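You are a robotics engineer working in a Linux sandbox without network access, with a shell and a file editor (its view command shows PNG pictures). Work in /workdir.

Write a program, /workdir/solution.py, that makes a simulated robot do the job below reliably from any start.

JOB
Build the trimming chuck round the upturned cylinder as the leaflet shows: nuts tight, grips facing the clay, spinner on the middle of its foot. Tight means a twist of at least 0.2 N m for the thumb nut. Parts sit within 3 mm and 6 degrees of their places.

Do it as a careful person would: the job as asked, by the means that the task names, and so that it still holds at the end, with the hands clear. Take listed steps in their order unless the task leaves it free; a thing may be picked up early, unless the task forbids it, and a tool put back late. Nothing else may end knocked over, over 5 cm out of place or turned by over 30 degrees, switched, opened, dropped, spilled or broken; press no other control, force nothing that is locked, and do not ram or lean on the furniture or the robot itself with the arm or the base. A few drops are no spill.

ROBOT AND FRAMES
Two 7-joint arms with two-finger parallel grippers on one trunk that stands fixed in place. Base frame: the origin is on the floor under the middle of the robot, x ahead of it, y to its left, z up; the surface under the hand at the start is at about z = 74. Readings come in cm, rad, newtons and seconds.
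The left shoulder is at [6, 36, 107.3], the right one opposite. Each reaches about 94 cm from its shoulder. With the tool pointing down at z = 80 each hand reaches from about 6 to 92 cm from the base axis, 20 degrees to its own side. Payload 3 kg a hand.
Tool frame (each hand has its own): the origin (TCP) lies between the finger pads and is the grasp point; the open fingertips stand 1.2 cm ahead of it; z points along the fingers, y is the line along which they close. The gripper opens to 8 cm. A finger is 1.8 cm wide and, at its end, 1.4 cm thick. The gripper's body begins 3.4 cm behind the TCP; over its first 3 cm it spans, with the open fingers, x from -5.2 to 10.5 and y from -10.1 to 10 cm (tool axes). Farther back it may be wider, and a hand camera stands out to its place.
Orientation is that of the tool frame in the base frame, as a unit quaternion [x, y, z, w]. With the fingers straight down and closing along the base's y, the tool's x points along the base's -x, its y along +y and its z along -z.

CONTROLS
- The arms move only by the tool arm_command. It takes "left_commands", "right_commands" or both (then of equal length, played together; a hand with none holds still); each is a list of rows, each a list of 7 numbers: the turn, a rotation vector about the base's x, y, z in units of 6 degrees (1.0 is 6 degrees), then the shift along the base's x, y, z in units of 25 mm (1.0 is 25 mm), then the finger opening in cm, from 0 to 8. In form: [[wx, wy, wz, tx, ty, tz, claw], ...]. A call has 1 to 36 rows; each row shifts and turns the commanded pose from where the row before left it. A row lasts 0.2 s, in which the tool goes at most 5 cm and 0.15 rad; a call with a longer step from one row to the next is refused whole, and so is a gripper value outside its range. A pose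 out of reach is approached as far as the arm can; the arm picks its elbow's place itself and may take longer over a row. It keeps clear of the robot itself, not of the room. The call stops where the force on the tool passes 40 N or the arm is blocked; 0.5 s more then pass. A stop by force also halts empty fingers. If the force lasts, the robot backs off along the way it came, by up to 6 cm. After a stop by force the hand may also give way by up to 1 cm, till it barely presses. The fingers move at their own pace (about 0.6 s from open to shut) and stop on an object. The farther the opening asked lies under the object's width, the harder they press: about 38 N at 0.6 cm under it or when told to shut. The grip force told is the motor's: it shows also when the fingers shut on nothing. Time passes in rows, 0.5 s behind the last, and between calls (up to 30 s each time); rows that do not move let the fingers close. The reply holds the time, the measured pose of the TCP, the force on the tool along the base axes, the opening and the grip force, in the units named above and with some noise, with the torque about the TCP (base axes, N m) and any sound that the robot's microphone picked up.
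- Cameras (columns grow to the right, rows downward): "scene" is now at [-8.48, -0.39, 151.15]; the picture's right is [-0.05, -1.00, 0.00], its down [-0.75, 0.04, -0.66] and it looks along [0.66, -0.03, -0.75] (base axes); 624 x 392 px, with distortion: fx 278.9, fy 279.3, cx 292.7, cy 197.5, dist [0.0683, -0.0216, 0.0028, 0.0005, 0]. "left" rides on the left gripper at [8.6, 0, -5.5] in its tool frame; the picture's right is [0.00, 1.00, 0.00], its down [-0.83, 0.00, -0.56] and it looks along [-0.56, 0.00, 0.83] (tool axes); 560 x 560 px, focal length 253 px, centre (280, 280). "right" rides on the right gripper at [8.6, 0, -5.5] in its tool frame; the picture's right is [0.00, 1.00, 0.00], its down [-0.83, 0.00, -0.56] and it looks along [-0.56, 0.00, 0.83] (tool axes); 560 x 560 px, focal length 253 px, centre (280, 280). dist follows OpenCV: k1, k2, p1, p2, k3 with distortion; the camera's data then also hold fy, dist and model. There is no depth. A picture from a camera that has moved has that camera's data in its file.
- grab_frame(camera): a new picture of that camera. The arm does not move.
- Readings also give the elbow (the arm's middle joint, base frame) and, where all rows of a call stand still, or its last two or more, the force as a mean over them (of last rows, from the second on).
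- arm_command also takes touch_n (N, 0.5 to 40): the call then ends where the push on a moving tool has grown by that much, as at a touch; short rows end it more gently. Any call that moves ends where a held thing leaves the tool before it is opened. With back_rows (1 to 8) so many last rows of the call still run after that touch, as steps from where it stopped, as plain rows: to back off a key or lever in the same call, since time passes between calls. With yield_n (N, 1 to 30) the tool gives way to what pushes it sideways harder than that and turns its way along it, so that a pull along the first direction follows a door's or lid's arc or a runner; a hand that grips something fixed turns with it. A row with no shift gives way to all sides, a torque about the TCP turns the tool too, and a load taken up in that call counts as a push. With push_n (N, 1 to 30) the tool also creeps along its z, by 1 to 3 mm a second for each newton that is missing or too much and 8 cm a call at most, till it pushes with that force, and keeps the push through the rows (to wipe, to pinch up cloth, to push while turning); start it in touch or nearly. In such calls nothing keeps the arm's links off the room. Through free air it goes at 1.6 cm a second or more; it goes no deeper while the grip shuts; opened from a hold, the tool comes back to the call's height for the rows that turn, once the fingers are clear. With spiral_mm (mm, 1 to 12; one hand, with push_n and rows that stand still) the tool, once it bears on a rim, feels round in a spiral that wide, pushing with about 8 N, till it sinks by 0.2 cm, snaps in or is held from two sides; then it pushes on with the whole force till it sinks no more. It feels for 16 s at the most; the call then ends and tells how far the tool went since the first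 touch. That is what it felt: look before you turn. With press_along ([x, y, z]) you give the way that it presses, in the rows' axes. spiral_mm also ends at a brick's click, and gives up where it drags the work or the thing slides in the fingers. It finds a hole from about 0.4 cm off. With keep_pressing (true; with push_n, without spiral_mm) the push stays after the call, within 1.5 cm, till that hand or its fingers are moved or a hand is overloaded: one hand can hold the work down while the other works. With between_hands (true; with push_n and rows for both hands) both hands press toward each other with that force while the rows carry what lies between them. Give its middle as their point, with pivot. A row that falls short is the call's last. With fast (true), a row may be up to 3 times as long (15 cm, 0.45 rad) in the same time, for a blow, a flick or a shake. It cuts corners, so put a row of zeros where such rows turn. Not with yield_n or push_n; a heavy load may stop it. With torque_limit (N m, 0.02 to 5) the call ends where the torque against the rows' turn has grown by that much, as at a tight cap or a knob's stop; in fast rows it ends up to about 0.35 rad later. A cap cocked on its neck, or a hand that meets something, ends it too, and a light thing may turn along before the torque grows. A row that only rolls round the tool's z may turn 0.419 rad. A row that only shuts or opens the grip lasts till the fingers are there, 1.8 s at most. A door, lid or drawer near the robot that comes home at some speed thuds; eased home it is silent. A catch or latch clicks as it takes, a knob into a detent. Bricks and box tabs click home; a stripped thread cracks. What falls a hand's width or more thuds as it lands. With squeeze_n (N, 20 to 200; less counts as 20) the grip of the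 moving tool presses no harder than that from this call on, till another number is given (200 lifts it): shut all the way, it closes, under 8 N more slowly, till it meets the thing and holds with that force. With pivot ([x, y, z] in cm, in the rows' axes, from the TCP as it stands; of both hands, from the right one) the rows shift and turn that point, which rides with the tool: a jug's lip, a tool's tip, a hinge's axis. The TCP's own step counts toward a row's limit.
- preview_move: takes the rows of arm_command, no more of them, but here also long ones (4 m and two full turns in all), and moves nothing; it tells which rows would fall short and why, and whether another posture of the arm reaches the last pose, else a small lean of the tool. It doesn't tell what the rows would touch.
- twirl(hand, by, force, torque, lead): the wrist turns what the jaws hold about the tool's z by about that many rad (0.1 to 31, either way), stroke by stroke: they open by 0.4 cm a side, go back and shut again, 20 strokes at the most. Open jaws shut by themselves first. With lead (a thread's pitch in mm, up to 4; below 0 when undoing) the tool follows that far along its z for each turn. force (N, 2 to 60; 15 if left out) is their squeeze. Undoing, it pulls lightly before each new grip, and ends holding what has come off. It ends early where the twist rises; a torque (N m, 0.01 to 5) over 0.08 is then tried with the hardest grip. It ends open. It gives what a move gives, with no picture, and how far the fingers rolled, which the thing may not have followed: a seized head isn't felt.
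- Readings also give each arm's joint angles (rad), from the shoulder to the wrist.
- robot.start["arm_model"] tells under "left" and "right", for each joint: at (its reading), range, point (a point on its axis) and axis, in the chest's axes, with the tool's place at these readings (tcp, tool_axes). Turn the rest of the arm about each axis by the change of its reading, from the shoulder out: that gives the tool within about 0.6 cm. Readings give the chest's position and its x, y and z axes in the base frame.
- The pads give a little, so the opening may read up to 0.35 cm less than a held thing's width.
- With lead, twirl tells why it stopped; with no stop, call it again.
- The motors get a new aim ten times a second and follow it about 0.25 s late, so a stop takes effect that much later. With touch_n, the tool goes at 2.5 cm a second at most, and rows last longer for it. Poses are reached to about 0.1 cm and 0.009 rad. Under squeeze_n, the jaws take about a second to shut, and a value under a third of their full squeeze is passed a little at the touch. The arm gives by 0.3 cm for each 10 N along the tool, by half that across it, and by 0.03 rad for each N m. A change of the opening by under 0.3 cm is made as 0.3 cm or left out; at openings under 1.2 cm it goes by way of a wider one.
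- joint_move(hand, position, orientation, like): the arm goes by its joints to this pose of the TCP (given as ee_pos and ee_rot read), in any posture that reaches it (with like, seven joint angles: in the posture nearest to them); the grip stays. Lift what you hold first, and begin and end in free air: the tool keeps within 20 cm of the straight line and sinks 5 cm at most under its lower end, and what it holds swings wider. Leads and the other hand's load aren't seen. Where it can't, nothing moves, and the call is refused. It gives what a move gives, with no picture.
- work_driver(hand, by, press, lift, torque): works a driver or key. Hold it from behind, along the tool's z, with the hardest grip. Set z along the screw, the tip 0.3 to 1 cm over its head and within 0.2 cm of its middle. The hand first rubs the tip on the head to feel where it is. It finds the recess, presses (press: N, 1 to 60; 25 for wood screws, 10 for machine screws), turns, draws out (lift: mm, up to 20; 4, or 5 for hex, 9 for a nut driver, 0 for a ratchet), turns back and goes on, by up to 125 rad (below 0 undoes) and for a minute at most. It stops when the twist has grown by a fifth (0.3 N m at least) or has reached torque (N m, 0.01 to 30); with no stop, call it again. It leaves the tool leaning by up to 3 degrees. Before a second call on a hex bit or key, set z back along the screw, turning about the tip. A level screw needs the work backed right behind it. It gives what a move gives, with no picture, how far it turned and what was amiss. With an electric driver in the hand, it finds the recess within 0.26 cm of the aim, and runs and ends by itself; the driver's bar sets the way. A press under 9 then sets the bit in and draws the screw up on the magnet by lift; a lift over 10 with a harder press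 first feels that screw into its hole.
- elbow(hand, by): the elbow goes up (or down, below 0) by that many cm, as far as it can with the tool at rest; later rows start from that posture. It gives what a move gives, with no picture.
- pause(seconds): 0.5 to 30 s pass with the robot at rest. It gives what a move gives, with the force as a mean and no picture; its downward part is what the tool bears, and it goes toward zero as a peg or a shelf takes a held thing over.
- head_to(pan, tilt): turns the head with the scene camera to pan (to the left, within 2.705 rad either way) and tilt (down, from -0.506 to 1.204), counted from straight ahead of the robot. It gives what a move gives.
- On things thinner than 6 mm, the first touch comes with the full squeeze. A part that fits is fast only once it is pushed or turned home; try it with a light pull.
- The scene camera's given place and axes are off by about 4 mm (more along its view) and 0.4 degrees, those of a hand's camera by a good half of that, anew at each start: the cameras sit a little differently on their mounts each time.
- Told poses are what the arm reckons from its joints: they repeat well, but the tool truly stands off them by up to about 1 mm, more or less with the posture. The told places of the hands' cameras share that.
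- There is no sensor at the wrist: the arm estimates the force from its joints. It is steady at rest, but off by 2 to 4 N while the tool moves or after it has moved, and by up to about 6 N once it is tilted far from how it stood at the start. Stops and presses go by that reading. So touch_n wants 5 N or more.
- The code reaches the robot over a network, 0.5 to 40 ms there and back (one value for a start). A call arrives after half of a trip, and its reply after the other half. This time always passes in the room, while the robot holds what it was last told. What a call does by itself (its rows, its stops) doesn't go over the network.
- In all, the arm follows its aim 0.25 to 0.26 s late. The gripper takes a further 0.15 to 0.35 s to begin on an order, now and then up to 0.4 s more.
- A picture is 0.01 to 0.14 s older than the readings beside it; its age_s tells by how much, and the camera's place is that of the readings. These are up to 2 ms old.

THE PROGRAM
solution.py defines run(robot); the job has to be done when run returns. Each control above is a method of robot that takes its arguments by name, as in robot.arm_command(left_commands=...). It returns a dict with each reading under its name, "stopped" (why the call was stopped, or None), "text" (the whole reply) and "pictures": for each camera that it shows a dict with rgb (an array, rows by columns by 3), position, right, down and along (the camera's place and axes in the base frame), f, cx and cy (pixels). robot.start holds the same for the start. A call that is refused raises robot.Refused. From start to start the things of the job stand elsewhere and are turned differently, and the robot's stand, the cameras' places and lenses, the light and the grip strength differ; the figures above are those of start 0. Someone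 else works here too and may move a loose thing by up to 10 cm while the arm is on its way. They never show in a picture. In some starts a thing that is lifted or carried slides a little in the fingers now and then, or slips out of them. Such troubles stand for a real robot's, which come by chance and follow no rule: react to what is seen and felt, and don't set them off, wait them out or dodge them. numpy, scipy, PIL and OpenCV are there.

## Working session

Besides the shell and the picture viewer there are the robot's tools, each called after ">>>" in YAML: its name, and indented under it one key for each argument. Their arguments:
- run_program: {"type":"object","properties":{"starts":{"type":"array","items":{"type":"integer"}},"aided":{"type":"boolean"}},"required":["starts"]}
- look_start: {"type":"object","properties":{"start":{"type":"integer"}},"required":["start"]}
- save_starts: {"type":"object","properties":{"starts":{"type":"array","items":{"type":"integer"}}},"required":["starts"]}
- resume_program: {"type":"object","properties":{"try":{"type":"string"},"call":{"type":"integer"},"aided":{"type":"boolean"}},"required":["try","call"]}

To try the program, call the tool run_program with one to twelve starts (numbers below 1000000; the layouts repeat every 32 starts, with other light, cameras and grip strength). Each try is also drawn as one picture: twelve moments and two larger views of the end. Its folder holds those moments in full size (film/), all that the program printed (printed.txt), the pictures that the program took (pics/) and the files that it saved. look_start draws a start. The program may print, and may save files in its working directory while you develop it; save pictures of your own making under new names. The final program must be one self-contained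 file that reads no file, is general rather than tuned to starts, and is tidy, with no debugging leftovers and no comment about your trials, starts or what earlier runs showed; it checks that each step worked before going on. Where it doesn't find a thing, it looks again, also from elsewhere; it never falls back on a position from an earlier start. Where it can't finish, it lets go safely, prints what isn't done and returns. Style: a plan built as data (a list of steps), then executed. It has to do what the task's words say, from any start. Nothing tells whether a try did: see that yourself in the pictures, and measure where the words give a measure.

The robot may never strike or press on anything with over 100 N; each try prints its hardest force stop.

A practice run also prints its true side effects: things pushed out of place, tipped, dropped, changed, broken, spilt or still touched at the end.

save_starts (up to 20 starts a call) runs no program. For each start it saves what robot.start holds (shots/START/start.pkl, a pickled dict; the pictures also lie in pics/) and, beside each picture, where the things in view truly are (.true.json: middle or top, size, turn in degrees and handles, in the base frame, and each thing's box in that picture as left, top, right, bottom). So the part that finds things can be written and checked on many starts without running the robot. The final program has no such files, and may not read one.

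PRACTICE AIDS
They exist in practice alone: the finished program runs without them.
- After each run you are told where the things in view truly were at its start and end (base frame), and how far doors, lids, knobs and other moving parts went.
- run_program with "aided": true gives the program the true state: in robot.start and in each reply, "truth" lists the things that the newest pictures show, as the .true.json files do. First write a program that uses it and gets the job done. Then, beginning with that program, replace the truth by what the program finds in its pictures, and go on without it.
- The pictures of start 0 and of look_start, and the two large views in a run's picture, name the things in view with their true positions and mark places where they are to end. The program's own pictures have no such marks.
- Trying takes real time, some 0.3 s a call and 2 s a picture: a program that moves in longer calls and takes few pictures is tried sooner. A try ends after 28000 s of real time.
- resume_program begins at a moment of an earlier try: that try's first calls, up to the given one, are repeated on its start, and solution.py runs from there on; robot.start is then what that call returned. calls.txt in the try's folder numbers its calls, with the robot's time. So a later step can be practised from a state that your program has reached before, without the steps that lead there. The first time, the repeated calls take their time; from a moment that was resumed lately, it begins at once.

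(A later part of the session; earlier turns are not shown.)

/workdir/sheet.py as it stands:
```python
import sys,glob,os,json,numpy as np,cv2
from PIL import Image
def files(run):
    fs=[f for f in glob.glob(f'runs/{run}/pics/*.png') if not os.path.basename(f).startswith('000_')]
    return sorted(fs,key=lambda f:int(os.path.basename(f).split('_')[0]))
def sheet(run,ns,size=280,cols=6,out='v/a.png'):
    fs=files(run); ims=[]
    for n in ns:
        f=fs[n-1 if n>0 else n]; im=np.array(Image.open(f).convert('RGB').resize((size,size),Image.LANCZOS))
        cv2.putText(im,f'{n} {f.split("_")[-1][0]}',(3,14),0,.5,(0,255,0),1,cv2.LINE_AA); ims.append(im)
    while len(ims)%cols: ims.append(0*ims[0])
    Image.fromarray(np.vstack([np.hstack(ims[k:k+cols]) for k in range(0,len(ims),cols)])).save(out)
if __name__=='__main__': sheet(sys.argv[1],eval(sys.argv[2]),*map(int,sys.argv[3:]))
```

>>> run_program:
  starts: [125,126,127,128,129,130,131,132,133,134,135,136]

```text
start 125: the program ran to its end; ended at 1616 s after 927 calls; force stops 0; side effects: none; picture: runs/042_start125/film.png
truly, at the start (base frame, cm): chuck plate middle [71.0, -3.7, 76.6], turned -85.0 degrees; chuck slider middle [61.1, 33.0, 75.8], turned -128.0 degrees; chuck rod middle [77.8, 30.6, 77.9], turned -88.0 degrees; rubber grip middle [70.5, -47.6, 75.0], turned 117.0 degrees; chuck slider middle [68.0, 23.8, 75.8], turned 2.0 degrees; rubber grip middle [77.9, -35.9, 75.9], turned 45.0 degrees; chuck slider middle [91.1, 37.2, 74.9], turned 23.0 degrees; chuck rod middle [78.2, 17.7, 77.9], turned -88.0 degrees; rubber grip middle [91.0, -35.5, 75.0], turned 149.0 degrees; rim cushion middle [73.9, -22.7, 75.4], turned 9.0 degrees; leather-hard cylinder middle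 [82.1, -27.2, 79.1], turned -5.0 degrees; trimming spinner middle [71.5, -33.5, 75.6], turned -90.0 degrees; thumb nut middle [76.8, 39.0, 74.7], turned -45.0 degrees; thumb nut middle [64.9, 43.6, 74.7], turned -169.0 degrees; thumb nut middle [69.8, 38.7, 74.7], turned 54.0 degrees; trimming board middle [71.0, -28.5, 74.4], turned -90.0 degrees
truly, at the end (base frame, cm): chuck plate middle [70.9, -3.6, 76.6], turned -86.0 degrees; chuck slider middle [78.3, -3.2, 77.1], turned 3.0 degrees; chuck rod middle [76.3, -3.2, 79.2], turned -87.0 degrees; rubber grip middle [68.3, 0.2, 81.8], turned 124.0 degrees; chuck slider middle [66.8, 2.5, 77.1], turned 124.0 degrees; chuck rod middle [68.5, -8.6, 79.2], turned -27.0 degrees; rubber grip middle [75.6, -3.3, 81.8], turned 3.0 degrees; chuck slider middle [67.6, -10.3, 77.1], turned -117.0 degrees; chuck rod middle [67.9, 0.8, 79.2], turned -146.0 degrees; rubber grip middle [68.8, -8.0, 81.8], turned -117.0 degrees; rim cushion middle [71.0, -3.6, 76.7], turned 14.0 degrees; leather-hard cylinder middle [71.0, -3.6, 81.4], turned 2.0 degrees; trimming spinner middle [71.0, -3.7, 86.4], turned -87.0 degrees; thumb nut middle [80.3, -3.0, 78.7], turned -5.0 degrees; thumb nut middle [66.7, -12.1, 78.7], turned 129.0 degrees; thumb nut middle [65.7, 4.2, 78.7], turned 82.0 degrees
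tighten a nut: the fingers missed the nut

start 126: the program ran to its end; ended at 1597 s after 926 calls; force stops 0; side effects: none; picture: runs/042_start126/film.png
truly, at the start (base frame, cm): chuck plate middle [65.3, 9.9, 76.6], turned -91.0 degrees; chuck slider middle [49.8, 39.6, 75.4], turned 163.0 degrees; chuck rod middle [76.0, 41.0, 77.9], turned -90.0 degrees; rubber grip middle [50.4, -21.1, 75.2], turned 89.0 degrees; chuck slider middle [66.0, 34.5, 75.8], turned 0.0 degrees; chuck rod middle [76.0, 34.5, 77.9], turned -90.0 degrees; rubber grip middle [83.0, -17.1, 75.0], turned 161.0 degrees; chuck slider middle [68.8, 44.0, 75.8], turned 144.0 degrees; chuck rod middle [76.0, 28.0, 77.9], turned -90.0 degrees; rubber grip middle [77.1, -10.3, 75.9], turned -166.0 degrees; rim cushion middle [63.8, -13.1, 75.4], turned -175.0 degrees; leather-hard cylinder middle [71.5, -35.6, 78.2], turned -84.0 degrees; trimming spinner middle [66.6, -23.5, 75.6], turned -88.0 degrees; thumb nut middle [47.0, 15.1, 74.7], turned -152.0 degrees; thumb nut middle [40.5, 42.4, 74.7], turned -161.0 degrees; thumb nut middle [50.8, 48.3, 74.7], turned -72.0 degrees
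truly, at the end (base frame, cm): chuck plate middle [65.2, 10.0, 76.6], turned -91.0 degrees; chuck slider middle [61.4, 3.7, 77.1], turned -121.0 degrees; chuck rod middle [62.6, 14.7, 79.2], turned -61.0 degrees; rubber grip middle [62.9, 14.1, 81.8], turned 119.0 degrees; chuck slider middle [72.6, 9.9, 77.1], turned -1.0 degrees; chuck rod middle [62.5, 5.5, 79.2], turned -121.0 degrees; rubber grip middle [62.8, 6.1, 81.8], turned -121.0 degrees; chuck slider middle [61.6, 16.4, 77.1], turned 119.0 degrees; chuck rod middle [70.6, 9.9, 79.2], turned 179.0 degrees; rubber grip middle [69.9, 10.0, 81.8], turned -1.0 degrees; rim cushion middle [65.1, 10.0, 76.7], turned -71.0 degrees; leather-hard cylinder middle [65.2, 10.1, 81.4], turned -87.0 degrees; trimming spinner middle [65.2, 10.1, 86.4], turned -92.0 degrees; thumb nut middle [74.6, 9.8, 78.7], turned 176.0 degrees; thumb nut middle [60.3, 2.0, 78.7], turned 163.0 degrees; thumb nut middle [60.6, 18.3, 78.7], turned -64.0 degrees

start 127: the program ran to its end; ended at 1595 s after 905 calls; force stops 0; side effects: none; picture: runs/042_start127/film.png
truly, at the start (base frame, cm): chuck plate middle [65.5, 8.0, 76.6], turned -90.0 degrees; chuck slider middle [82.2, 51.6, 74.9], turned 161.0 degrees; chuck rod middle [76.0, 41.0, 77.9], turned -90.0 degrees; rubber grip middle [60.5, -33.9, 75.0], turned -108.0 degrees; chuck slider middle [66.0, 34.5, 75.8], turned 0.0 degrees; chuck rod middle [76.0, 34.5, 77.9], turned -90.0 degrees; rubber grip middle [54.9, -6.7, 75.5], turned -70.0 degrees; chuck slider middle [47.5, 33.9, 74.9], turned 14.0 degrees; chuck rod middle [76.0, 28.0, 77.9], turned -90.0 degrees; rubber grip middle [68.4, -29.6, 75.7], turned 126.0 degrees; rim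 cushion middle [44.6, -13.8, 74.5], turned -78.0 degrees; leather-hard cylinder middle [72.1, -9.5, 79.1], turned -5.0 degrees; trimming spinner middle [66.5, -23.5, 75.6], turned -90.0 degrees; thumb nut middle [84.4, 34.3, 74.7], turned -162.0 degrees; thumb nut middle [46.7, 49.9, 74.7], turned -3.0 degrees; thumb nut middle [75.6, 22.5, 74.7], turned 89.0 degrees
truly, at the end (base frame, cm): chuck plate middle [65.5, 8.1, 76.6], turned -90.0 degrees; chuck slider middle [61.8, 14.5, 77.1], turned 120.0 degrees; chuck rod middle [70.9, 8.1, 79.2], turned -91.0 degrees; rubber grip middle [70.2, 8.2, 81.8], turned -1.0 degrees; chuck slider middle [72.9, 8.1, 77.1], turned -1.0 degrees; chuck rod middle [62.8, 3.4, 79.2], turned 150.0 degrees; rubber grip middle [63.1, 12.2, 81.8], turned 120.0 degrees; chuck slider middle [61.8, 1.7, 77.1], turned -120.0 degrees; chuck rod middle [62.8, 12.8, 79.2], turned 120.0 degrees; rubber grip middle [63.1, 4.0, 81.8], turned -120.0 degrees; rim cushion middle [65.5, 8.0, 76.7], turned -2.0 degrees; leather-hard cylinder middle [65.5, 8.1, 81.4], turned 21.0 degrees; trimming spinner middle [65.5, 8.0, 86.4], turned -91.0 degrees; thumb nut middle [60.8, 16.3, 78.7], turned -171.0 degrees; thumb nut middle [74.9, 8.0, 78.7], turned -39.0 degrees; thumb nut middle [60.7, 0.0, 78.7], turned -17.0 degrees
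mount a nut: the left arm did not get there: stopped in row 6 (left hand): the held thing left the tool; the commanded pose is now the measured one
mount a cylinder: the right arm did not get there: stopped in row 4 (right hand): the held thing left the tool; the commanded pose is now the measured one
mount a grip: the grip is not where it was

start 128: the program ran to its end; ended at 1463 s after 831 calls; force stops 0; side effects: none; picture: runs/042_start128/film.png
truly, at the start (base frame, cm): chuck plate middle [69.5, 2.0, 76.6], turned -93.0 degrees; chuck slider middle [52.2, 39.7, 74.9], turned 20.0 degrees; chuck rod middle [81.0, 36.0, 77.9], turned -90.0 degrees; rubber grip middle [50.9, -24.8, 75.0], turned 141.0 degrees; chuck slider middle [71.0, 29.5, 75.8], turned 0.0 degrees; chuck rod middle [81.0, 29.5, 77.9], turned -90.0 degrees; rubber grip middle [77.6, -16.0, 75.9], turned -37.0 degrees; chuck slider middle [81.2, 42.5, 75.4], turned 104.0 degrees; chuck rod middle [81.0, 23.0, 77.9], turned -90.0 degrees; rubber grip middle [51.0, -32.8, 75.0], turned 37.0 degrees; rim cushion middle [84.4, -32.1, 75.4], turned -67.0 degrees; leather-hard cylinder middle [66.3, -15.4, 79.1], turned -120.0 degrees; trimming spinner middle [71.2, -28.3, 75.6], turned -90.0 degrees; thumb nut middle [50.8, 17.4, 74.7], turned 109.0 degrees; thumb nut middle [66.6, 17.8, 75.0], turned 137.0 degrees; thumb nut middle [73.8, 44.3, 74.7], turned 75.0 degrees
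truly, at the end (base frame, cm): chuck plate middle [69.5, 2.2, 76.6], turned -95.0 degrees; chuck slider middle [65.3, -3.8, 77.1], turned -125.0 degrees; chuck rod middle [75.0, 1.7, 79.2], turned -95.0 degrees; rubber grip middle [66.9, -1.6, 81.8], turned -125.0 degrees; chuck slider middle [77.0, 1.5, 77.1], turned -5.0 degrees; chuck rod middle [66.5, -2.2, 79.2], turned -125.0 degrees; rubber grip middle [74.3, 1.7, 81.8], turned -5.0 degrees; chuck slider middle [66.4, 8.8, 77.1], turned 115.0 degrees; chuck rod middle [67.3, 7.0, 79.2], turned -65.0 degrees; rubber grip middle [67.6, 6.4, 81.8], turned 115.0 degrees; rim cushion middle [69.5, 2.2, 76.7], turned -12.0 degrees; leather-hard cylinder middle [69.6, 2.1, 81.4], turned -123.0 degrees; trimming spinner middle [69.6, 2.2, 86.4], turned -98.0 degrees; thumb nut middle [78.9, 1.3, 78.7], turned 169.0 degrees; thumb nut middle [64.1, -5.5, 78.7], turned 10.0 degrees; thumb nut middle [65.6, 10.7, 78.7], turned 36.0 degrees

start 129: the program ran to its end; ended at 1532 s after 859 calls; force stops 0; side effects: none; picture: runs/042_start129/film.png
truly, at the start (base frame, cm): chuck plate middle [70.3, 4.0, 76.6], turned -88.0 degrees; chuck slider middle [91.2, 38.5, 74.9], turned 44.0 degrees; chuck rod middle [81.0, 36.0, 77.9], turned -90.0 degrees; rubber grip middle [70.9, -35.2, 75.5], turned 125.0 degrees; chuck slider middle [71.0, 29.5, 75.8], turned 0.0 degrees; chuck rod middle [81.0, 29.5, 77.9], turned -90.0 degrees; rubber grip middle [77.5, -11.9, 75.5], turned -167.0 degrees; chuck slider middle [65.3, 23.8, 75.8], turned -13.0 degrees; chuck rod middle [81.0, 23.0, 77.9], turned -90.0 degrees; rubber grip middle [75.5, -35.4, 75.5], turned 90.0 degrees; rim cushion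 middle [55.6, -39.6, 74.5], turned -23.0 degrees; leather-hard cylinder middle [62.6, -27.5, 79.1], turned 84.0 degrees; trimming spinner middle [71.5, -28.5, 75.6], turned -90.0 degrees; thumb nut middle [68.5, 44.4, 74.7], turned -175.0 degrees; thumb nut middle [79.3, 43.5, 74.7], turned -75.0 degrees; thumb nut middle [51.6, 29.5, 74.7], turned -136.0 degrees
truly, at the end (base frame, cm): chuck plate middle [70.3, 4.1, 76.6], turned -89.0 degrees; chuck slider middle [66.8, -2.4, 77.1], turned -119.0 degrees; chuck rod middle [75.7, 4.2, 79.2], turned -89.0 degrees; rubber grip middle [75.0, 4.2, 81.8], turned 1.0 degrees; chuck slider middle [77.7, 4.2, 77.1], turned 1.0 degrees; chuck rod middle [67.8, -0.6, 79.2], turned -119.0 degrees; rubber grip middle [68.1, 0.0, 81.8], turned -119.0 degrees; chuck slider middle [66.5, 10.4, 77.1], turned 121.0 degrees; chuck rod middle [67.6, 8.6, 79.2], turned -59.0 degrees; rubber grip middle [67.9, 8.1, 81.8], turned 121.0 degrees; rim cushion middle [70.4, 4.1, 76.7], turned -22.0 degrees; leather-hard cylinder middle [70.4, 4.1, 81.4], turned 93.0 degrees; trimming spinner middle [70.3, 4.1, 86.4], turned -89.0 degrees; thumb nut middle [65.5, 12.2, 78.7], turned -174.0 degrees; thumb nut middle [65.7, -4.1, 78.7], turned -125.0 degrees; thumb nut middle [79.7, 4.2, 78.7], turned 176.0 degrees
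mount a slider: the slider is not where it was

start 130: the program ran to its end; ended at 1644 s after 952 calls; force stops 0; side effects: none; picture: runs/042_start130/film.png
truly, at the start (base frame, cm): chuck plate middle [66.4, 9.0, 76.6], turned -98.0 degrees; chuck slider middle [89.8, 34.2, 74.9], turned 29.0 degrees; chuck rod middle [76.0, 41.0, 77.9], turned -90.0 degrees; rubber grip middle [64.2, -15.4, 75.9], turned 155.0 degrees; chuck slider middle [66.0, 34.5, 75.8], turned 0.0 degrees; chuck rod middle [76.0, 34.5, 77.9], turned -90.0 degrees; rubber grip middle [55.3, -15.5, 75.9], turned 132.0 degrees; chuck slider middle [65.8, 50.8, 74.9], turned -179.0 degrees; chuck rod middle [76.0, 28.0, 77.9], turned -90.0 degrees; rubber grip middle [39.9, -12.0, 75.0], turned 52.0 degrees; rim cushion middle [82.0, -31.2, 74.5], turned -10.0 degrees; leather-hard cylinder middle [76.6, -18.0, 79.1], turned -101.0 degrees; trimming spinner middle [65.4, -23.3, 75.6], turned -86.0 degrees; thumb nut middle [73.1, 46.5, 75.2], turned 174.0 degrees; thumb nut middle [49.6, 33.9, 74.7], turned 56.0 degrees; thumb nut middle [69.3, 29.7, 75.6], turned 40.0 degrees
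truly, at the end (base frame, cm): chuck plate middle [66.5, 9.1, 76.6], turned -99.0 degrees; chuck slider middle [61.9, 3.4, 77.1], turned -129.0 degrees; chuck rod middle [71.9, 8.2, 79.2], turned -99.0 degrees; rubber grip middle [64.8, 13.5, 81.8], turned 111.0 degrees; chuck slider middle [73.9, 7.9, 77.1], turned -9.0 degrees; chuck rod middle [63.2, 4.9, 79.2], turned -129.0 degrees; rubber grip middle [71.2, 8.4, 81.8], turned -9.0 degrees; chuck slider middle [63.8, 15.9, 77.1], turned 111.0 degrees; chuck rod middle [64.6, 14.1, 79.2], turned -69.0 degrees; rubber grip middle [63.6, 5.4, 81.8], turned -129.0 degrees; rim cushion middle [66.5, 9.1, 76.7], turned -21.0 degrees; leather-hard cylinder middle [66.6, 9.0, 81.4], turned -92.0 degrees; trimming spinner middle [66.5, 9.1, 86.4], turned -32.0 degrees; thumb nut middle [63.1, 17.8, 78.7], turned 144.0 degrees; thumb nut middle [60.6, 1.7, 78.7], turned 49.0 degrees; thumb nut middle [75.8, 7.6, 78.7], turned 170.0 degrees
mount a nut: the nut is not where it was
mount a nut: the nut is not where it was

start 131: the program ran to its end; ended at 1609 s after 939 calls; force stops 0; side effects: none; picture: runs/042_start131/film.png
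truly, at the start (base frame, cm): chuck plate middle [68.1, 19.9, 76.6], turned -86.0 degrees; chuck slider middle [37.4, 51.7, 74.9], turned -83.0 degrees; chuck rod middle [76.0, 51.0, 77.9], turned -90.0 degrees; rubber grip middle [65.3, -1.3, 75.9], turned 91.0 degrees; chuck slider middle [66.0, 44.5, 75.8], turned 0.0 degrees; chuck rod middle [76.0, 44.5, 77.9], turned -90.0 degrees; rubber grip middle [72.8, -18.6, 75.9], turned -56.0 degrees; chuck slider middle [49.6, 41.9, 74.9], turned 107.0 degrees; chuck rod middle [76.0, 38.0, 77.9], turned -90.0 degrees; rubber grip middle [47.9, -22.1, 75.0], turned 102.0 degrees; rim cushion middle [71.5, 1.6, 75.4], turned -88.0 degrees; leather-hard cylinder middle [74.8, -11.9, 79.1], turned 91.0 degrees; trimming spinner middle [66.5, -13.5, 75.6], turned -90.0 degrees; thumb nut middle [72.4, 42.5, 75.6], turned -114.0 degrees; thumb nut middle [47.1, 26.8, 74.7], turned -120.0 degrees; thumb nut middle [68.3, 61.2, 74.7], turned -144.0 degrees
truly, at the end (base frame, cm): chuck plate middle [68.1, 20.0, 76.6], turned -86.0 degrees; chuck slider middle [64.0, 26.1, 77.1], turned 124.0 degrees; chuck rod middle [65.1, 24.4, 79.2], turned -56.0 degrees; rubber grip middle [72.9, 20.3, 81.8], turned 4.0 degrees; chuck slider middle [75.5, 20.5, 77.1], turned 4.0 degrees; chuck rod middle [73.6, 20.4, 79.2], turned -86.0 degrees; rubber grip middle [66.1, 15.8, 81.8], turned -116.0 degrees; chuck slider middle [64.9, 13.4, 77.1], turned -116.0 degrees; chuck rod middle [65.8, 15.2, 79.2], turned -116.0 degrees; rubber grip middle [65.5, 23.9, 81.8], turned 124.0 degrees; rim cushion middle [68.1, 20.0, 76.7], turned 21.0 degrees; leather-hard cylinder middle [68.1, 20.1, 81.4], turned 111.0 degrees; trimming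 spinner middle [68.1, 19.9, 86.4], turned 8.0 degrees; thumb nut middle [64.0, 11.6, 78.7], turned -121.0 degrees; thumb nut middle [77.5, 20.7, 78.7], turned 178.0 degrees; thumb nut middle [62.8, 27.8, 78.7], turned -96.0 degrees
mount a nut: the left arm did not get there: stopped in row 5 (left hand): the held thing left the tool; the commanded pose is now the measured one

start 132: the program ran to its end; ended at 1540 s after 887 calls; force stops 0; side effects: none; picture: runs/042_start132/film.png
truly, at the start (base frame, cm): chuck plate middle [65.5, 13.0, 76.6], turned -90.0 degrees; chuck slider middle [46.1, 47.4, 74.9], turned 36.0 degrees; chuck rod middle [76.0, 46.0, 77.9], turned -90.0 degrees; rubber grip middle [40.9, -21.0, 75.0], turned -36.0 degrees; chuck slider middle [66.0, 39.5, 75.8], turned 0.0 degrees; chuck rod middle [76.0, 39.5, 77.9], turned -90.0 degrees; rubber grip middle [58.9, -2.0, 75.6], turned -63.0 degrees; chuck slider middle [65.8, 46.0, 75.8], turned -47.0 degrees; chuck rod middle [76.0, 33.0, 77.9], turned -90.0 degrees; rubber grip middle [66.4, -32.2, 75.0], turned 136.0 degrees; rim cushion middle [56.9, -13.2, 75.4], turned -88.0 degrees; leather-hard cylinder middle [86.7, -18.2, 76.7], turned 92.0 degrees; trimming spinner middle [66.5, -18.5, 75.6], turned -90.0 degrees; thumb nut middle [88.5, 45.1, 74.7], turned -18.0 degrees; thumb nut middle [44.3, 40.5, 74.7], turned -177.0 degrees; thumb nut middle [61.8, 57.3, 74.7], turned -168.0 degrees
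truly, at the end (base frame, cm): chuck plate middle [65.4, 13.0, 76.6], turned -90.0 degrees; chuck slider middle [72.9, 13.1, 77.1], turned 0.0 degrees; chuck rod middle [62.8, 8.4, 79.2], turned -121.0 degrees; chuck slider middle [61.7, 19.5, 77.1], turned 120.0 degrees; chuck rod middle [70.9, 13.1, 79.2], turned -90.0 degrees; rubber grip middle [63.1, 9.0, 81.8], turned -121.0 degrees; chuck slider middle [61.7, 6.7, 77.1], turned -121.0 degrees; chuck rod middle [62.7, 17.7, 79.2], turned -61.0 degrees; rubber grip middle [63.0, 17.2, 81.8], turned 119.0 degrees; rim cushion middle [65.5, 13.1, 76.7], turned -86.0 degrees; leather-hard cylinder middle [65.4, 13.1, 81.4], turned 20.0 degrees; trimming spinner middle [65.4, 13.0, 86.4], turned -88.0 degrees; thumb nut middle [60.7, 4.9, 78.7], turned -163.0 degrees; thumb nut middle [60.7, 21.2, 78.7], turned -175.0 degrees; thumb nut middle [74.8, 13.0, 78.7], turned 140.0 degrees; trimming board middle [66.0, -13.5, 74.4], turned -90.0 degrees

start 133: the program ran to its end; ended at 1550 s after 854 calls; force stops 0; side effects: none; picture: runs/042_start133/film.png
truly, at the start (base frame, cm): chuck plate middle [65.3, 2.0, 76.6], turned -85.0 degrees; chuck slider middle [54.9, 40.7, 75.7], turned 99.0 degrees; chuck rod middle [76.0, 36.0, 77.9], turned -90.0 degrees; rubber grip middle [59.4, -31.4, 75.9], turned -105.0 degrees; chuck slider middle [66.0, 29.5, 75.8], turned 0.0 degrees; chuck rod middle [76.0, 29.5, 77.9], turned -90.0 degrees; rubber grip middle [58.2, -15.5, 75.9], turned -75.0 degrees; chuck slider middle [76.5, 46.8, 74.9], turned 83.0 degrees; chuck rod middle [76.0, 23.0, 77.9], turned -90.0 degrees; rubber grip middle [75.6, -32.7, 75.9], turned -76.0 degrees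; rim cushion middle [46.8, -18.5, 74.5], turned -91.0 degrees; leather-hard cylinder middle [70.8, -17.1, 79.1], turned 142.0 degrees; trimming spinner middle [66.5, -28.5, 75.6], turned -90.0 degrees; thumb nut middle [68.8, 41.5, 75.2], turned -91.0 degrees; thumb nut middle [44.9, 30.6, 74.7], turned 148.0 degrees; thumb nut middle [85.9, 37.2, 74.7], turned 108.0 degrees
truly, at the end (base frame, cm): chuck plate middle [65.3, 1.9, 76.6], turned -86.0 degrees; chuck slider middle [62.2, -4.7, 77.1], turned -116.0 degrees; chuck rod middle [70.8, 2.4, 79.2], turned -176.0 degrees; rubber grip middle [63.4, -2.3, 81.8], turned -116.0 degrees; chuck slider middle [72.7, 2.6, 77.1], turned 5.0 degrees; chuck rod middle [63.1, -2.9, 79.2], turned 154.0 degrees; rubber grip middle [70.1, 2.4, 81.8], turned 4.0 degrees; chuck slider middle [61.1, 8.0, 77.1], turned 124.0 degrees; chuck rod middle [62.3, 6.3, 79.2], turned 124.0 degrees; rubber grip middle [62.6, 5.8, 81.8], turned 124.0 degrees; rim cushion middle [65.3, 2.0, 76.7], turned -102.0 degrees; leather-hard cylinder middle [65.4, 1.9, 81.4], turned 141.0 degrees; trimming spinner middle [65.4, 1.9, 86.4], turned -89.0 degrees; thumb nut middle [61.3, -6.5, 78.7], turned -52.0 degrees; thumb nut middle [74.7, 2.7, 78.7], turned 106.0 degrees; thumb nut middle [60.0, 9.7, 78.7], turned 117.0 degrees

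start 134: the program ran to its end; ended at 1596 s after 923 calls; force stops 0; side effects: none; picture: runs/042_start134/film.png
truly, at the start (base frame, cm): chuck plate middle [64.4, 16.5, 76.6], turned -88.0 degrees; chuck slider middle [67.4, 50.6, 75.8], turned 167.0 degrees; chuck rod middle [76.0, 51.0, 77.9], turned -90.0 degrees; rubber grip middle [47.9, -22.4, 75.0], turned -8.0 degrees; chuck slider middle [66.0, 44.5, 75.8], turned 0.0 degrees; chuck rod middle [76.0, 44.5, 77.9], turned -90.0 degrees; rubber grip middle [73.0, -25.9, 75.0], turned -144.0 degrees; chuck slider middle [48.5, 35.4, 74.9], turned -7.0 degrees; chuck rod middle [76.0, 38.0, 77.9], turned -90.0 degrees; rubber grip middle [80.6, -16.5, 75.6], turned 139.0 degrees; rim cushion middle [41.8, -5.8, 74.5], turned 36.0 degrees; leather-hard cylinder middle [64.8, -3.6, 79.1], turned -163.0 degrees; trimming spinner middle [66.5, -13.5, 75.6], turned -90.0 degrees; thumb nut middle [67.2, 31.6, 74.7], turned -101.0 degrees; thumb nut middle [74.5, 60.0, 74.7], turned 25.0 degrees; thumb nut middle [45.9, 30.7, 74.7], turned 75.0 degrees
truly, at the end (base frame, cm): chuck plate middle [64.2, 16.6, 76.6], turned -89.0 degrees; chuck slider middle [60.3, 22.9, 77.1], turned 122.0 degrees; chuck rod middle [61.4, 21.2, 79.2], turned -58.0 degrees; chuck rod middle [61.6, 11.9, 79.2], turned -29.0 degrees; rubber grip middle [61.8, 20.7, 81.8], turned 122.0 degrees; chuck slider middle [60.6, 10.2, 77.1], turned -119.0 degrees; rubber grip middle [62.0, 12.5, 81.8], turned -119.0 degrees; rim cushion middle [64.2, 16.6, 76.7], turned 97.0 degrees; leather-hard cylinder middle [64.2, 16.6, 81.4], turned -152.0 degrees; trimming spinner middle [64.2, 16.5, 86.4],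 turned -91.0 degrees; thumb nut middle [59.3, 24.7, 78.7], turned -173.0 degrees; thumb nut middle [59.7, 8.4, 78.7], turned -16.0 degrees; trimming board middle [66.0, -8.5, 74.4], turned -90.0 degrees; slider board middle [66.0, 44.5, 75.3], turned -90.0 degrees
mount a rod: the left arm did not get there: stopped in row 4 (left hand): the held thing left the tool; the commanded pose is now the measured one
mount a rod: the left arm did not get there: stopped in row 17 (left hand): the held thing left the tool; the commanded pose is now the measured one

start 135: the program ran to its end; ended at 1676 s after 943 calls; force stops 0; side effects: none; picture: runs/042_start135/film.png
truly, at the start (base frame, cm): chuck plate middle [72.3, 4.1, 76.6], turned -94.0 degrees; chuck slider middle [53.2, 18.3, 74.9], turned 25.0 degrees; chuck rod middle [81.0, 36.0, 77.9], turned -90.0 degrees; rubber grip middle [79.8, -33.3, 75.9], turned -84.0 degrees; chuck slider middle [71.0, 29.5, 75.8], turned 0.0 degrees; chuck rod middle [81.0, 29.5, 77.9], turned -90.0 degrees; rubber grip middle [72.9, -11.1, 75.0], turned 2.0 degrees; chuck slider middle [72.1, 44.6, 74.9], turned 148.0 degrees; chuck rod middle [81.0, 23.0, 77.9], turned -90.0 degrees; rubber grip middle [79.5, -10.8, 75.2], turned -1.0 degrees; rim cushion middle [64.5, -16.5, 75.4], turned 158.0 degrees; leather-hard cylinder middle [53.2, -35.4, 78.2], turned -148.0 degrees; trimming spinner middle [71.5, -28.5, 75.6], turned -90.0 degrees; thumb nut middle [64.0, 21.7, 75.6], turned -109.0 degrees; thumb nut middle [92.6, 42.3, 74.7], turned 99.0 degrees; thumb nut middle [54.8, 43.2, 74.7], turned 68.0 degrees
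truly, at the end (base frame, cm): chuck plate middle [70.4, 6.5, 76.6], turned -88.0 degrees; chuck slider middle [66.9, -0.1, 77.1], turned -118.0 degrees; chuck rod middle [75.7, 6.7, 79.2], turned -88.0 degrees; rubber grip middle [75.0, 6.7, 81.8], turned 2.0 degrees; chuck slider middle [77.7, 6.7, 77.1], turned 2.0 degrees; chuck rod middle [67.8, 1.7, 79.2], turned -118.0 degrees; rubber grip middle [68.0, 10.5, 81.8], turned 122.0 degrees; chuck slider middle [66.5, 12.8, 77.1], turned 122.0 degrees; chuck rod middle [67.6, 11.1, 79.2], turned -58.0 degrees; rubber grip middle [68.2, 2.3, 81.8], turned -118.0 degrees; rim cushion middle [70.5, 6.5, 76.7], turned 158.0 degrees; leather-hard cylinder middle [70.4, 6.5, 81.4], turned -143.0 degrees; trimming spinner middle [70.4, 6.6, 86.4], turned -89.0 degrees; thumb nut middle [65.4, 14.5, 78.7], turned -132.0 degrees; thumb nut middle [65.9, -1.8, 78.7], turned 95.0 degrees; trimming board middle [71.0, -23.5, 74.4], turned -90.0 degrees

start 136: the program ran to its end; ended at 1538 s after 877 calls; force stops 0; side effects: none; picture: runs/042_start136/film.png
truly, at the start (base frame, cm): chuck plate middle [65.5, -7.0, 76.6], turned -90.0 degrees; chuck slider middle [67.8, 31.9, 75.5], turned -128.0 degrees; chuck rod middle [76.0, 26.0, 77.9], turned -90.0 degrees; rubber grip middle [70.5, -53.1, 75.0], turned -173.0 degrees; chuck slider middle [66.0, 19.5, 75.8], turned 0.0 degrees; chuck rod middle [76.0, 19.5, 77.9], turned -90.0 degrees; rubber grip middle [60.3, -36.1, 75.9], turned -5.0 degrees; chuck slider middle [46.3, 18.7, 74.9], turned 94.0 degrees; chuck rod middle [76.0, 13.0, 77.9], turned -90.0 degrees; rubber grip middle [55.0, -49.9, 75.0], turned -126.0 degrees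; rim cushion middle [78.7, -39.4, 75.4], turned -23.0 degrees; leather-hard cylinder middle [76.2, -23.2, 79.1], turned 73.0 degrees; trimming spinner middle [66.5, -38.5, 75.6], turned -90.0 degrees; thumb nut middle [63.3, 7.2, 74.7], turned -179.0 degrees; thumb nut middle [45.5, 34.4, 74.7], turned 80.0 degrees; thumb nut middle [81.9, 35.2, 74.7], turned -4.0 degrees
truly, at the end (base frame, cm): chuck plate middle [65.4, -7.0, 76.6], turned -91.0 degrees; chuck slider middle [61.7, -13.3, 77.1], turned -121.0 degrees; chuck rod middle [70.8, -7.1, 79.2], turned -91.0 degrees; rubber grip middle [63.1, -11.0, 81.8], turned -121.0 degrees; chuck slider middle [61.8, -0.5, 77.1], turned 119.0 degrees; chuck rod middle [62.7, -11.6, 79.2], turned -31.0 degrees; rubber grip middle [70.1, -7.0, 81.8], turned -1.0 degrees; chuck slider middle [72.8, -7.1, 77.1], turned -1.0 degrees; chuck rod middle [62.8, -2.2, 79.2], turned -151.0 degrees; rubber grip middle [63.2, -2.8, 81.8], turned 119.0 degrees; rim cushion middle [65.5, -7.0, 76.7], turned -52.0 degrees; leather-hard cylinder middle [65.5, -7.0, 81.4], turned 67.0 degrees; trimming spinner middle [65.4, -7.1, 86.4], turned -91.0 degrees; thumb nut middle [74.8, -7.1, 78.7], turned 63.0 degrees; thumb nut middle [60.8, 1.2, 78.7], turned 75.0 degrees; thumb nut middle [60.6, -15.1, 78.7], turned -56.0 degrees
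mount a slider: the right arm did not get there: stopped in row 6 (right hand): the held thing left the tool; the commanded pose is now the measured one
```

```bash
cd /workdir && md5sum solution.py final_B.py && wc -l solution.py && python3 ends.py 042 125 126 127 128 129 130 131 132 133 134 135 136 && ls -la v/a.png && cat ends.py
```

```text
5f50a26eed31d0dfb62ae20198be3857  solution.py
5f50a26eed31d0dfb62ae20198be3857  final_B.py
1960 solution.py
-rw-r--r-- 1 agent agent 2881631 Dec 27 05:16 v/a.png
import sys,numpy as np,cv2
from PIL import Image
import sheet
tag,starts=sys.argv[1],sys.argv[2:]; ims=[]
for s in starts:
    fs=sheet.files(f'{tag}_start{s}')
    for k in (-3,-1):
        im=np.array(Image.open(fs[k]).convert('RGB').crop((70,10,490,430)).resize((280,280),Image.LANCZOS))
        cv2.putText(im,f'{s} {k}',(3,14),0,.5,(0,255,0),1,cv2.LINE_AA); ims.append(im)
while len(ims)%6: ims.append(0*ims[0])
Image.fromarray(np.vstack([np.hstack(ims[k:k+6]) for k in range(0,len(ims),6)])).save('v/a.png')
```

View /workdir/v/a.png

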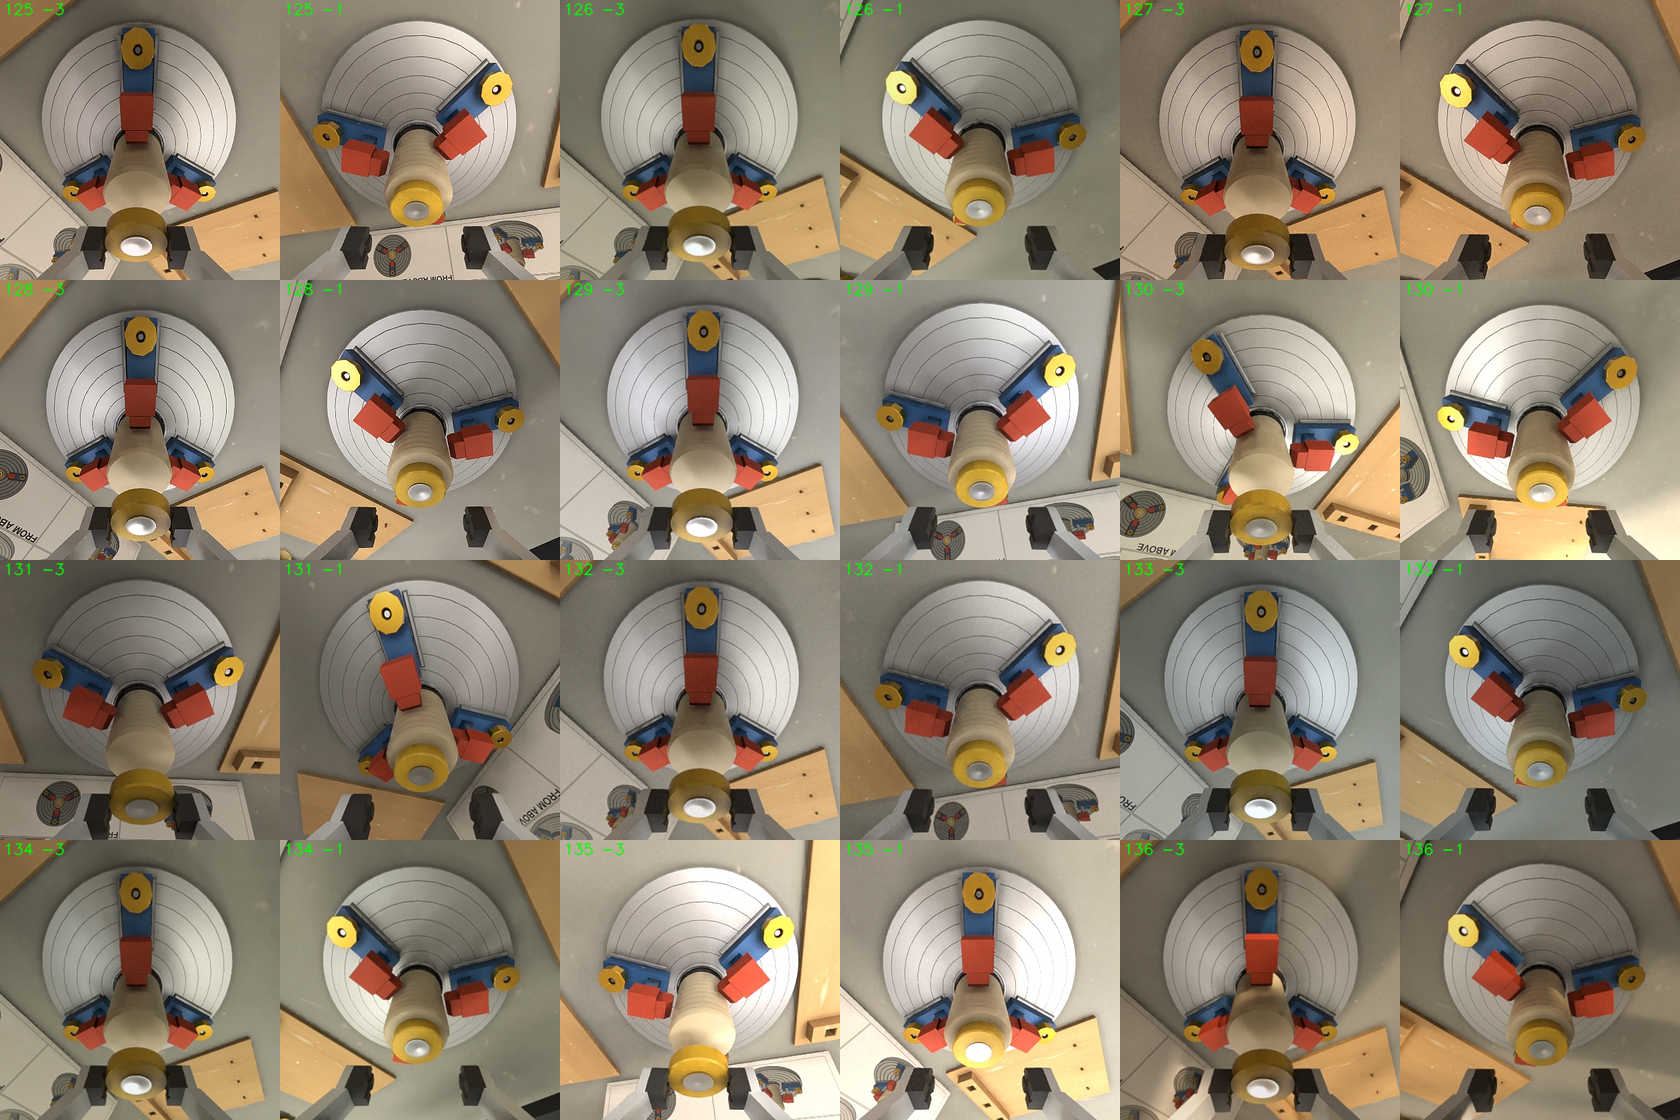

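View /workdir/start0/pics/000_scene.png

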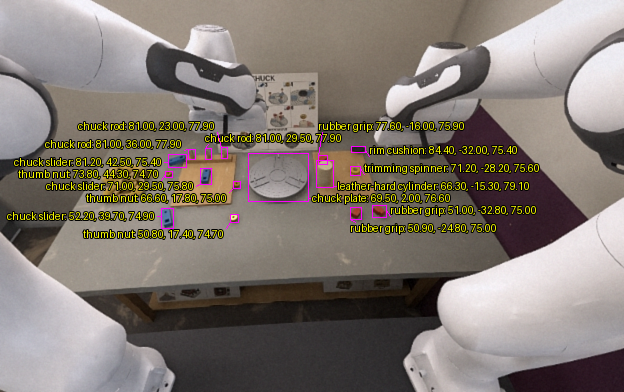

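```bash
cd /workdir && ls && ls -d */042* 2>/dev/null; cat sheet.py
```

```text
__pycache__
a1.py
a2.py
a3.py
a4.py
base.py
build.sh
c1.py
c2.py
c3.py
cal
dev.py
dev_034.py
drag_exp.txt
e1.py
e10.py
e11.py
e2.py
e3.py
e4.py
e5.py
e6.py
e7.py
e8.py
e9.py
ed.py
ends.py
exp2.txt
exp3.txt
final.sh
final_A.py
final_B.py
flip_exp.txt
k1.py
k2.py
lg.sh
m1.py
m2.py
m3.py
mont.py
mounts.pkl
p1.py
pics
planner_fishing.bak
q5.npy
runs
sheet.py
shots
solution.py
src
start0
t1.py
t10.py
t11.py
t12.py
t13.py
t14.py
t15.py
t16.py
t2.py
t3.py
t4.py
t5.py
t6.py
t7.py
t8.py
t9.py
tab.py
u1.py
u2.py
u3.py
u4.py
u5.py
u6.py
u7.py
u8.py
u9.py
v
w1.py
w2.py
w3.py
w4.py
w5.py
w6.py
w7.py
w8.py
x1.py
x2.py
x3.py
x4.py
x5.py
y1.py
y10.py
y11.py
y12.py
y2.py
y3.py
y4.py
y5.py
y6.py
y7.py
y8.py
y9.py
z1.py
z2.py
z3.py
z4.py
z5.py
runs/042_start125
runs/042_start126
runs/042_start127
runs/042_start128
runs/042_start129
runs/042_start130
runs/042_start131
runs/042_start132
runs/042_start133
runs/042_start134
runs/042_start135
runs/042_start136
import sys,glob,os,json,numpy as np,cv2
from PIL import Image
def files(run):
    fs=[f for f in glob.glob(f'runs/{run}/pics/*.png') if not os.path.basename(f).startswith('000_')]
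    return sorted(fs,key=lambda f:int(os.path.basename(f).split('_')[0]))
def sheet(run,ns,size=280,cols=6,out='v/a.png'):
    fs=files(run); ims=[]
    for n in ns:
        f=fs[n-1 if n>0 else n]; im=np.array(Image.open(f).convert('RGB').resize((size,size),Image.LANCZOS))
        cv2.putText(im,f'{n} {f.split("_")[-1][0]}',(3,14),0,.5,(0,255,0),1,cv2.LINE_AA); ims.append(im)
    while len(ims)%cols: ims.append(0*ims[0])
    Image.fromarray(np.vstack([np.hstack(ims[k:k+cols]) for k in range(0,len(ims),cols)])).save(out)
if __name__=='__main__': sheet(sys.argv[1],eval(sys.argv[2]),*map(int,sys.argv[3:]))
```

```bash
cd /workdir && ls runs/042_start134 && for s in 125 126 127 128 129 130 131 132 133 134 135 136; do echo "== $s"; cat runs/042_start$s/printed.txt | cut -c1-200 | head -20; done
```

```text
calls.txt
film
film.png
pics
printed.txt
solution.py
== 125
tighten a nut: the fingers missed the nut
== 126
== 127
mount a nut: the left arm did not get there: stopped in row 6 (left hand): the held thing left the tool; the commanded pose is now the measured one
mount a cylinder: the right arm did not get there: stopped in row 4 (right hand): the held thing left the tool; the commanded pose is now the measured one
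mount a grip: the grip is not where it was
== 128
== 129
mount a slider: the slider is not where it was
== 130
mount a nut: the nut is not where it was
mount a nut: the nut is not where it was
== 131
mount a nut: the left arm did not get there: stopped in row 5 (left hand): the held thing left the tool; the commanded pose is now the measured one
== 132
== 133
== 134
mount a rod: the left arm did not get there: stopped in row 4 (left hand): the held thing left the tool; the commanded pose is now the measured one
mount a rod: the left arm did not get there: stopped in row 17 (left hand): the held thing left the tool; the commanded pose is now the measured one
== 135
== 136
mount a slider: the right arm did not get there: stopped in row 6 (right hand): the held thing left the tool; the commanded pose is now the measured one
```

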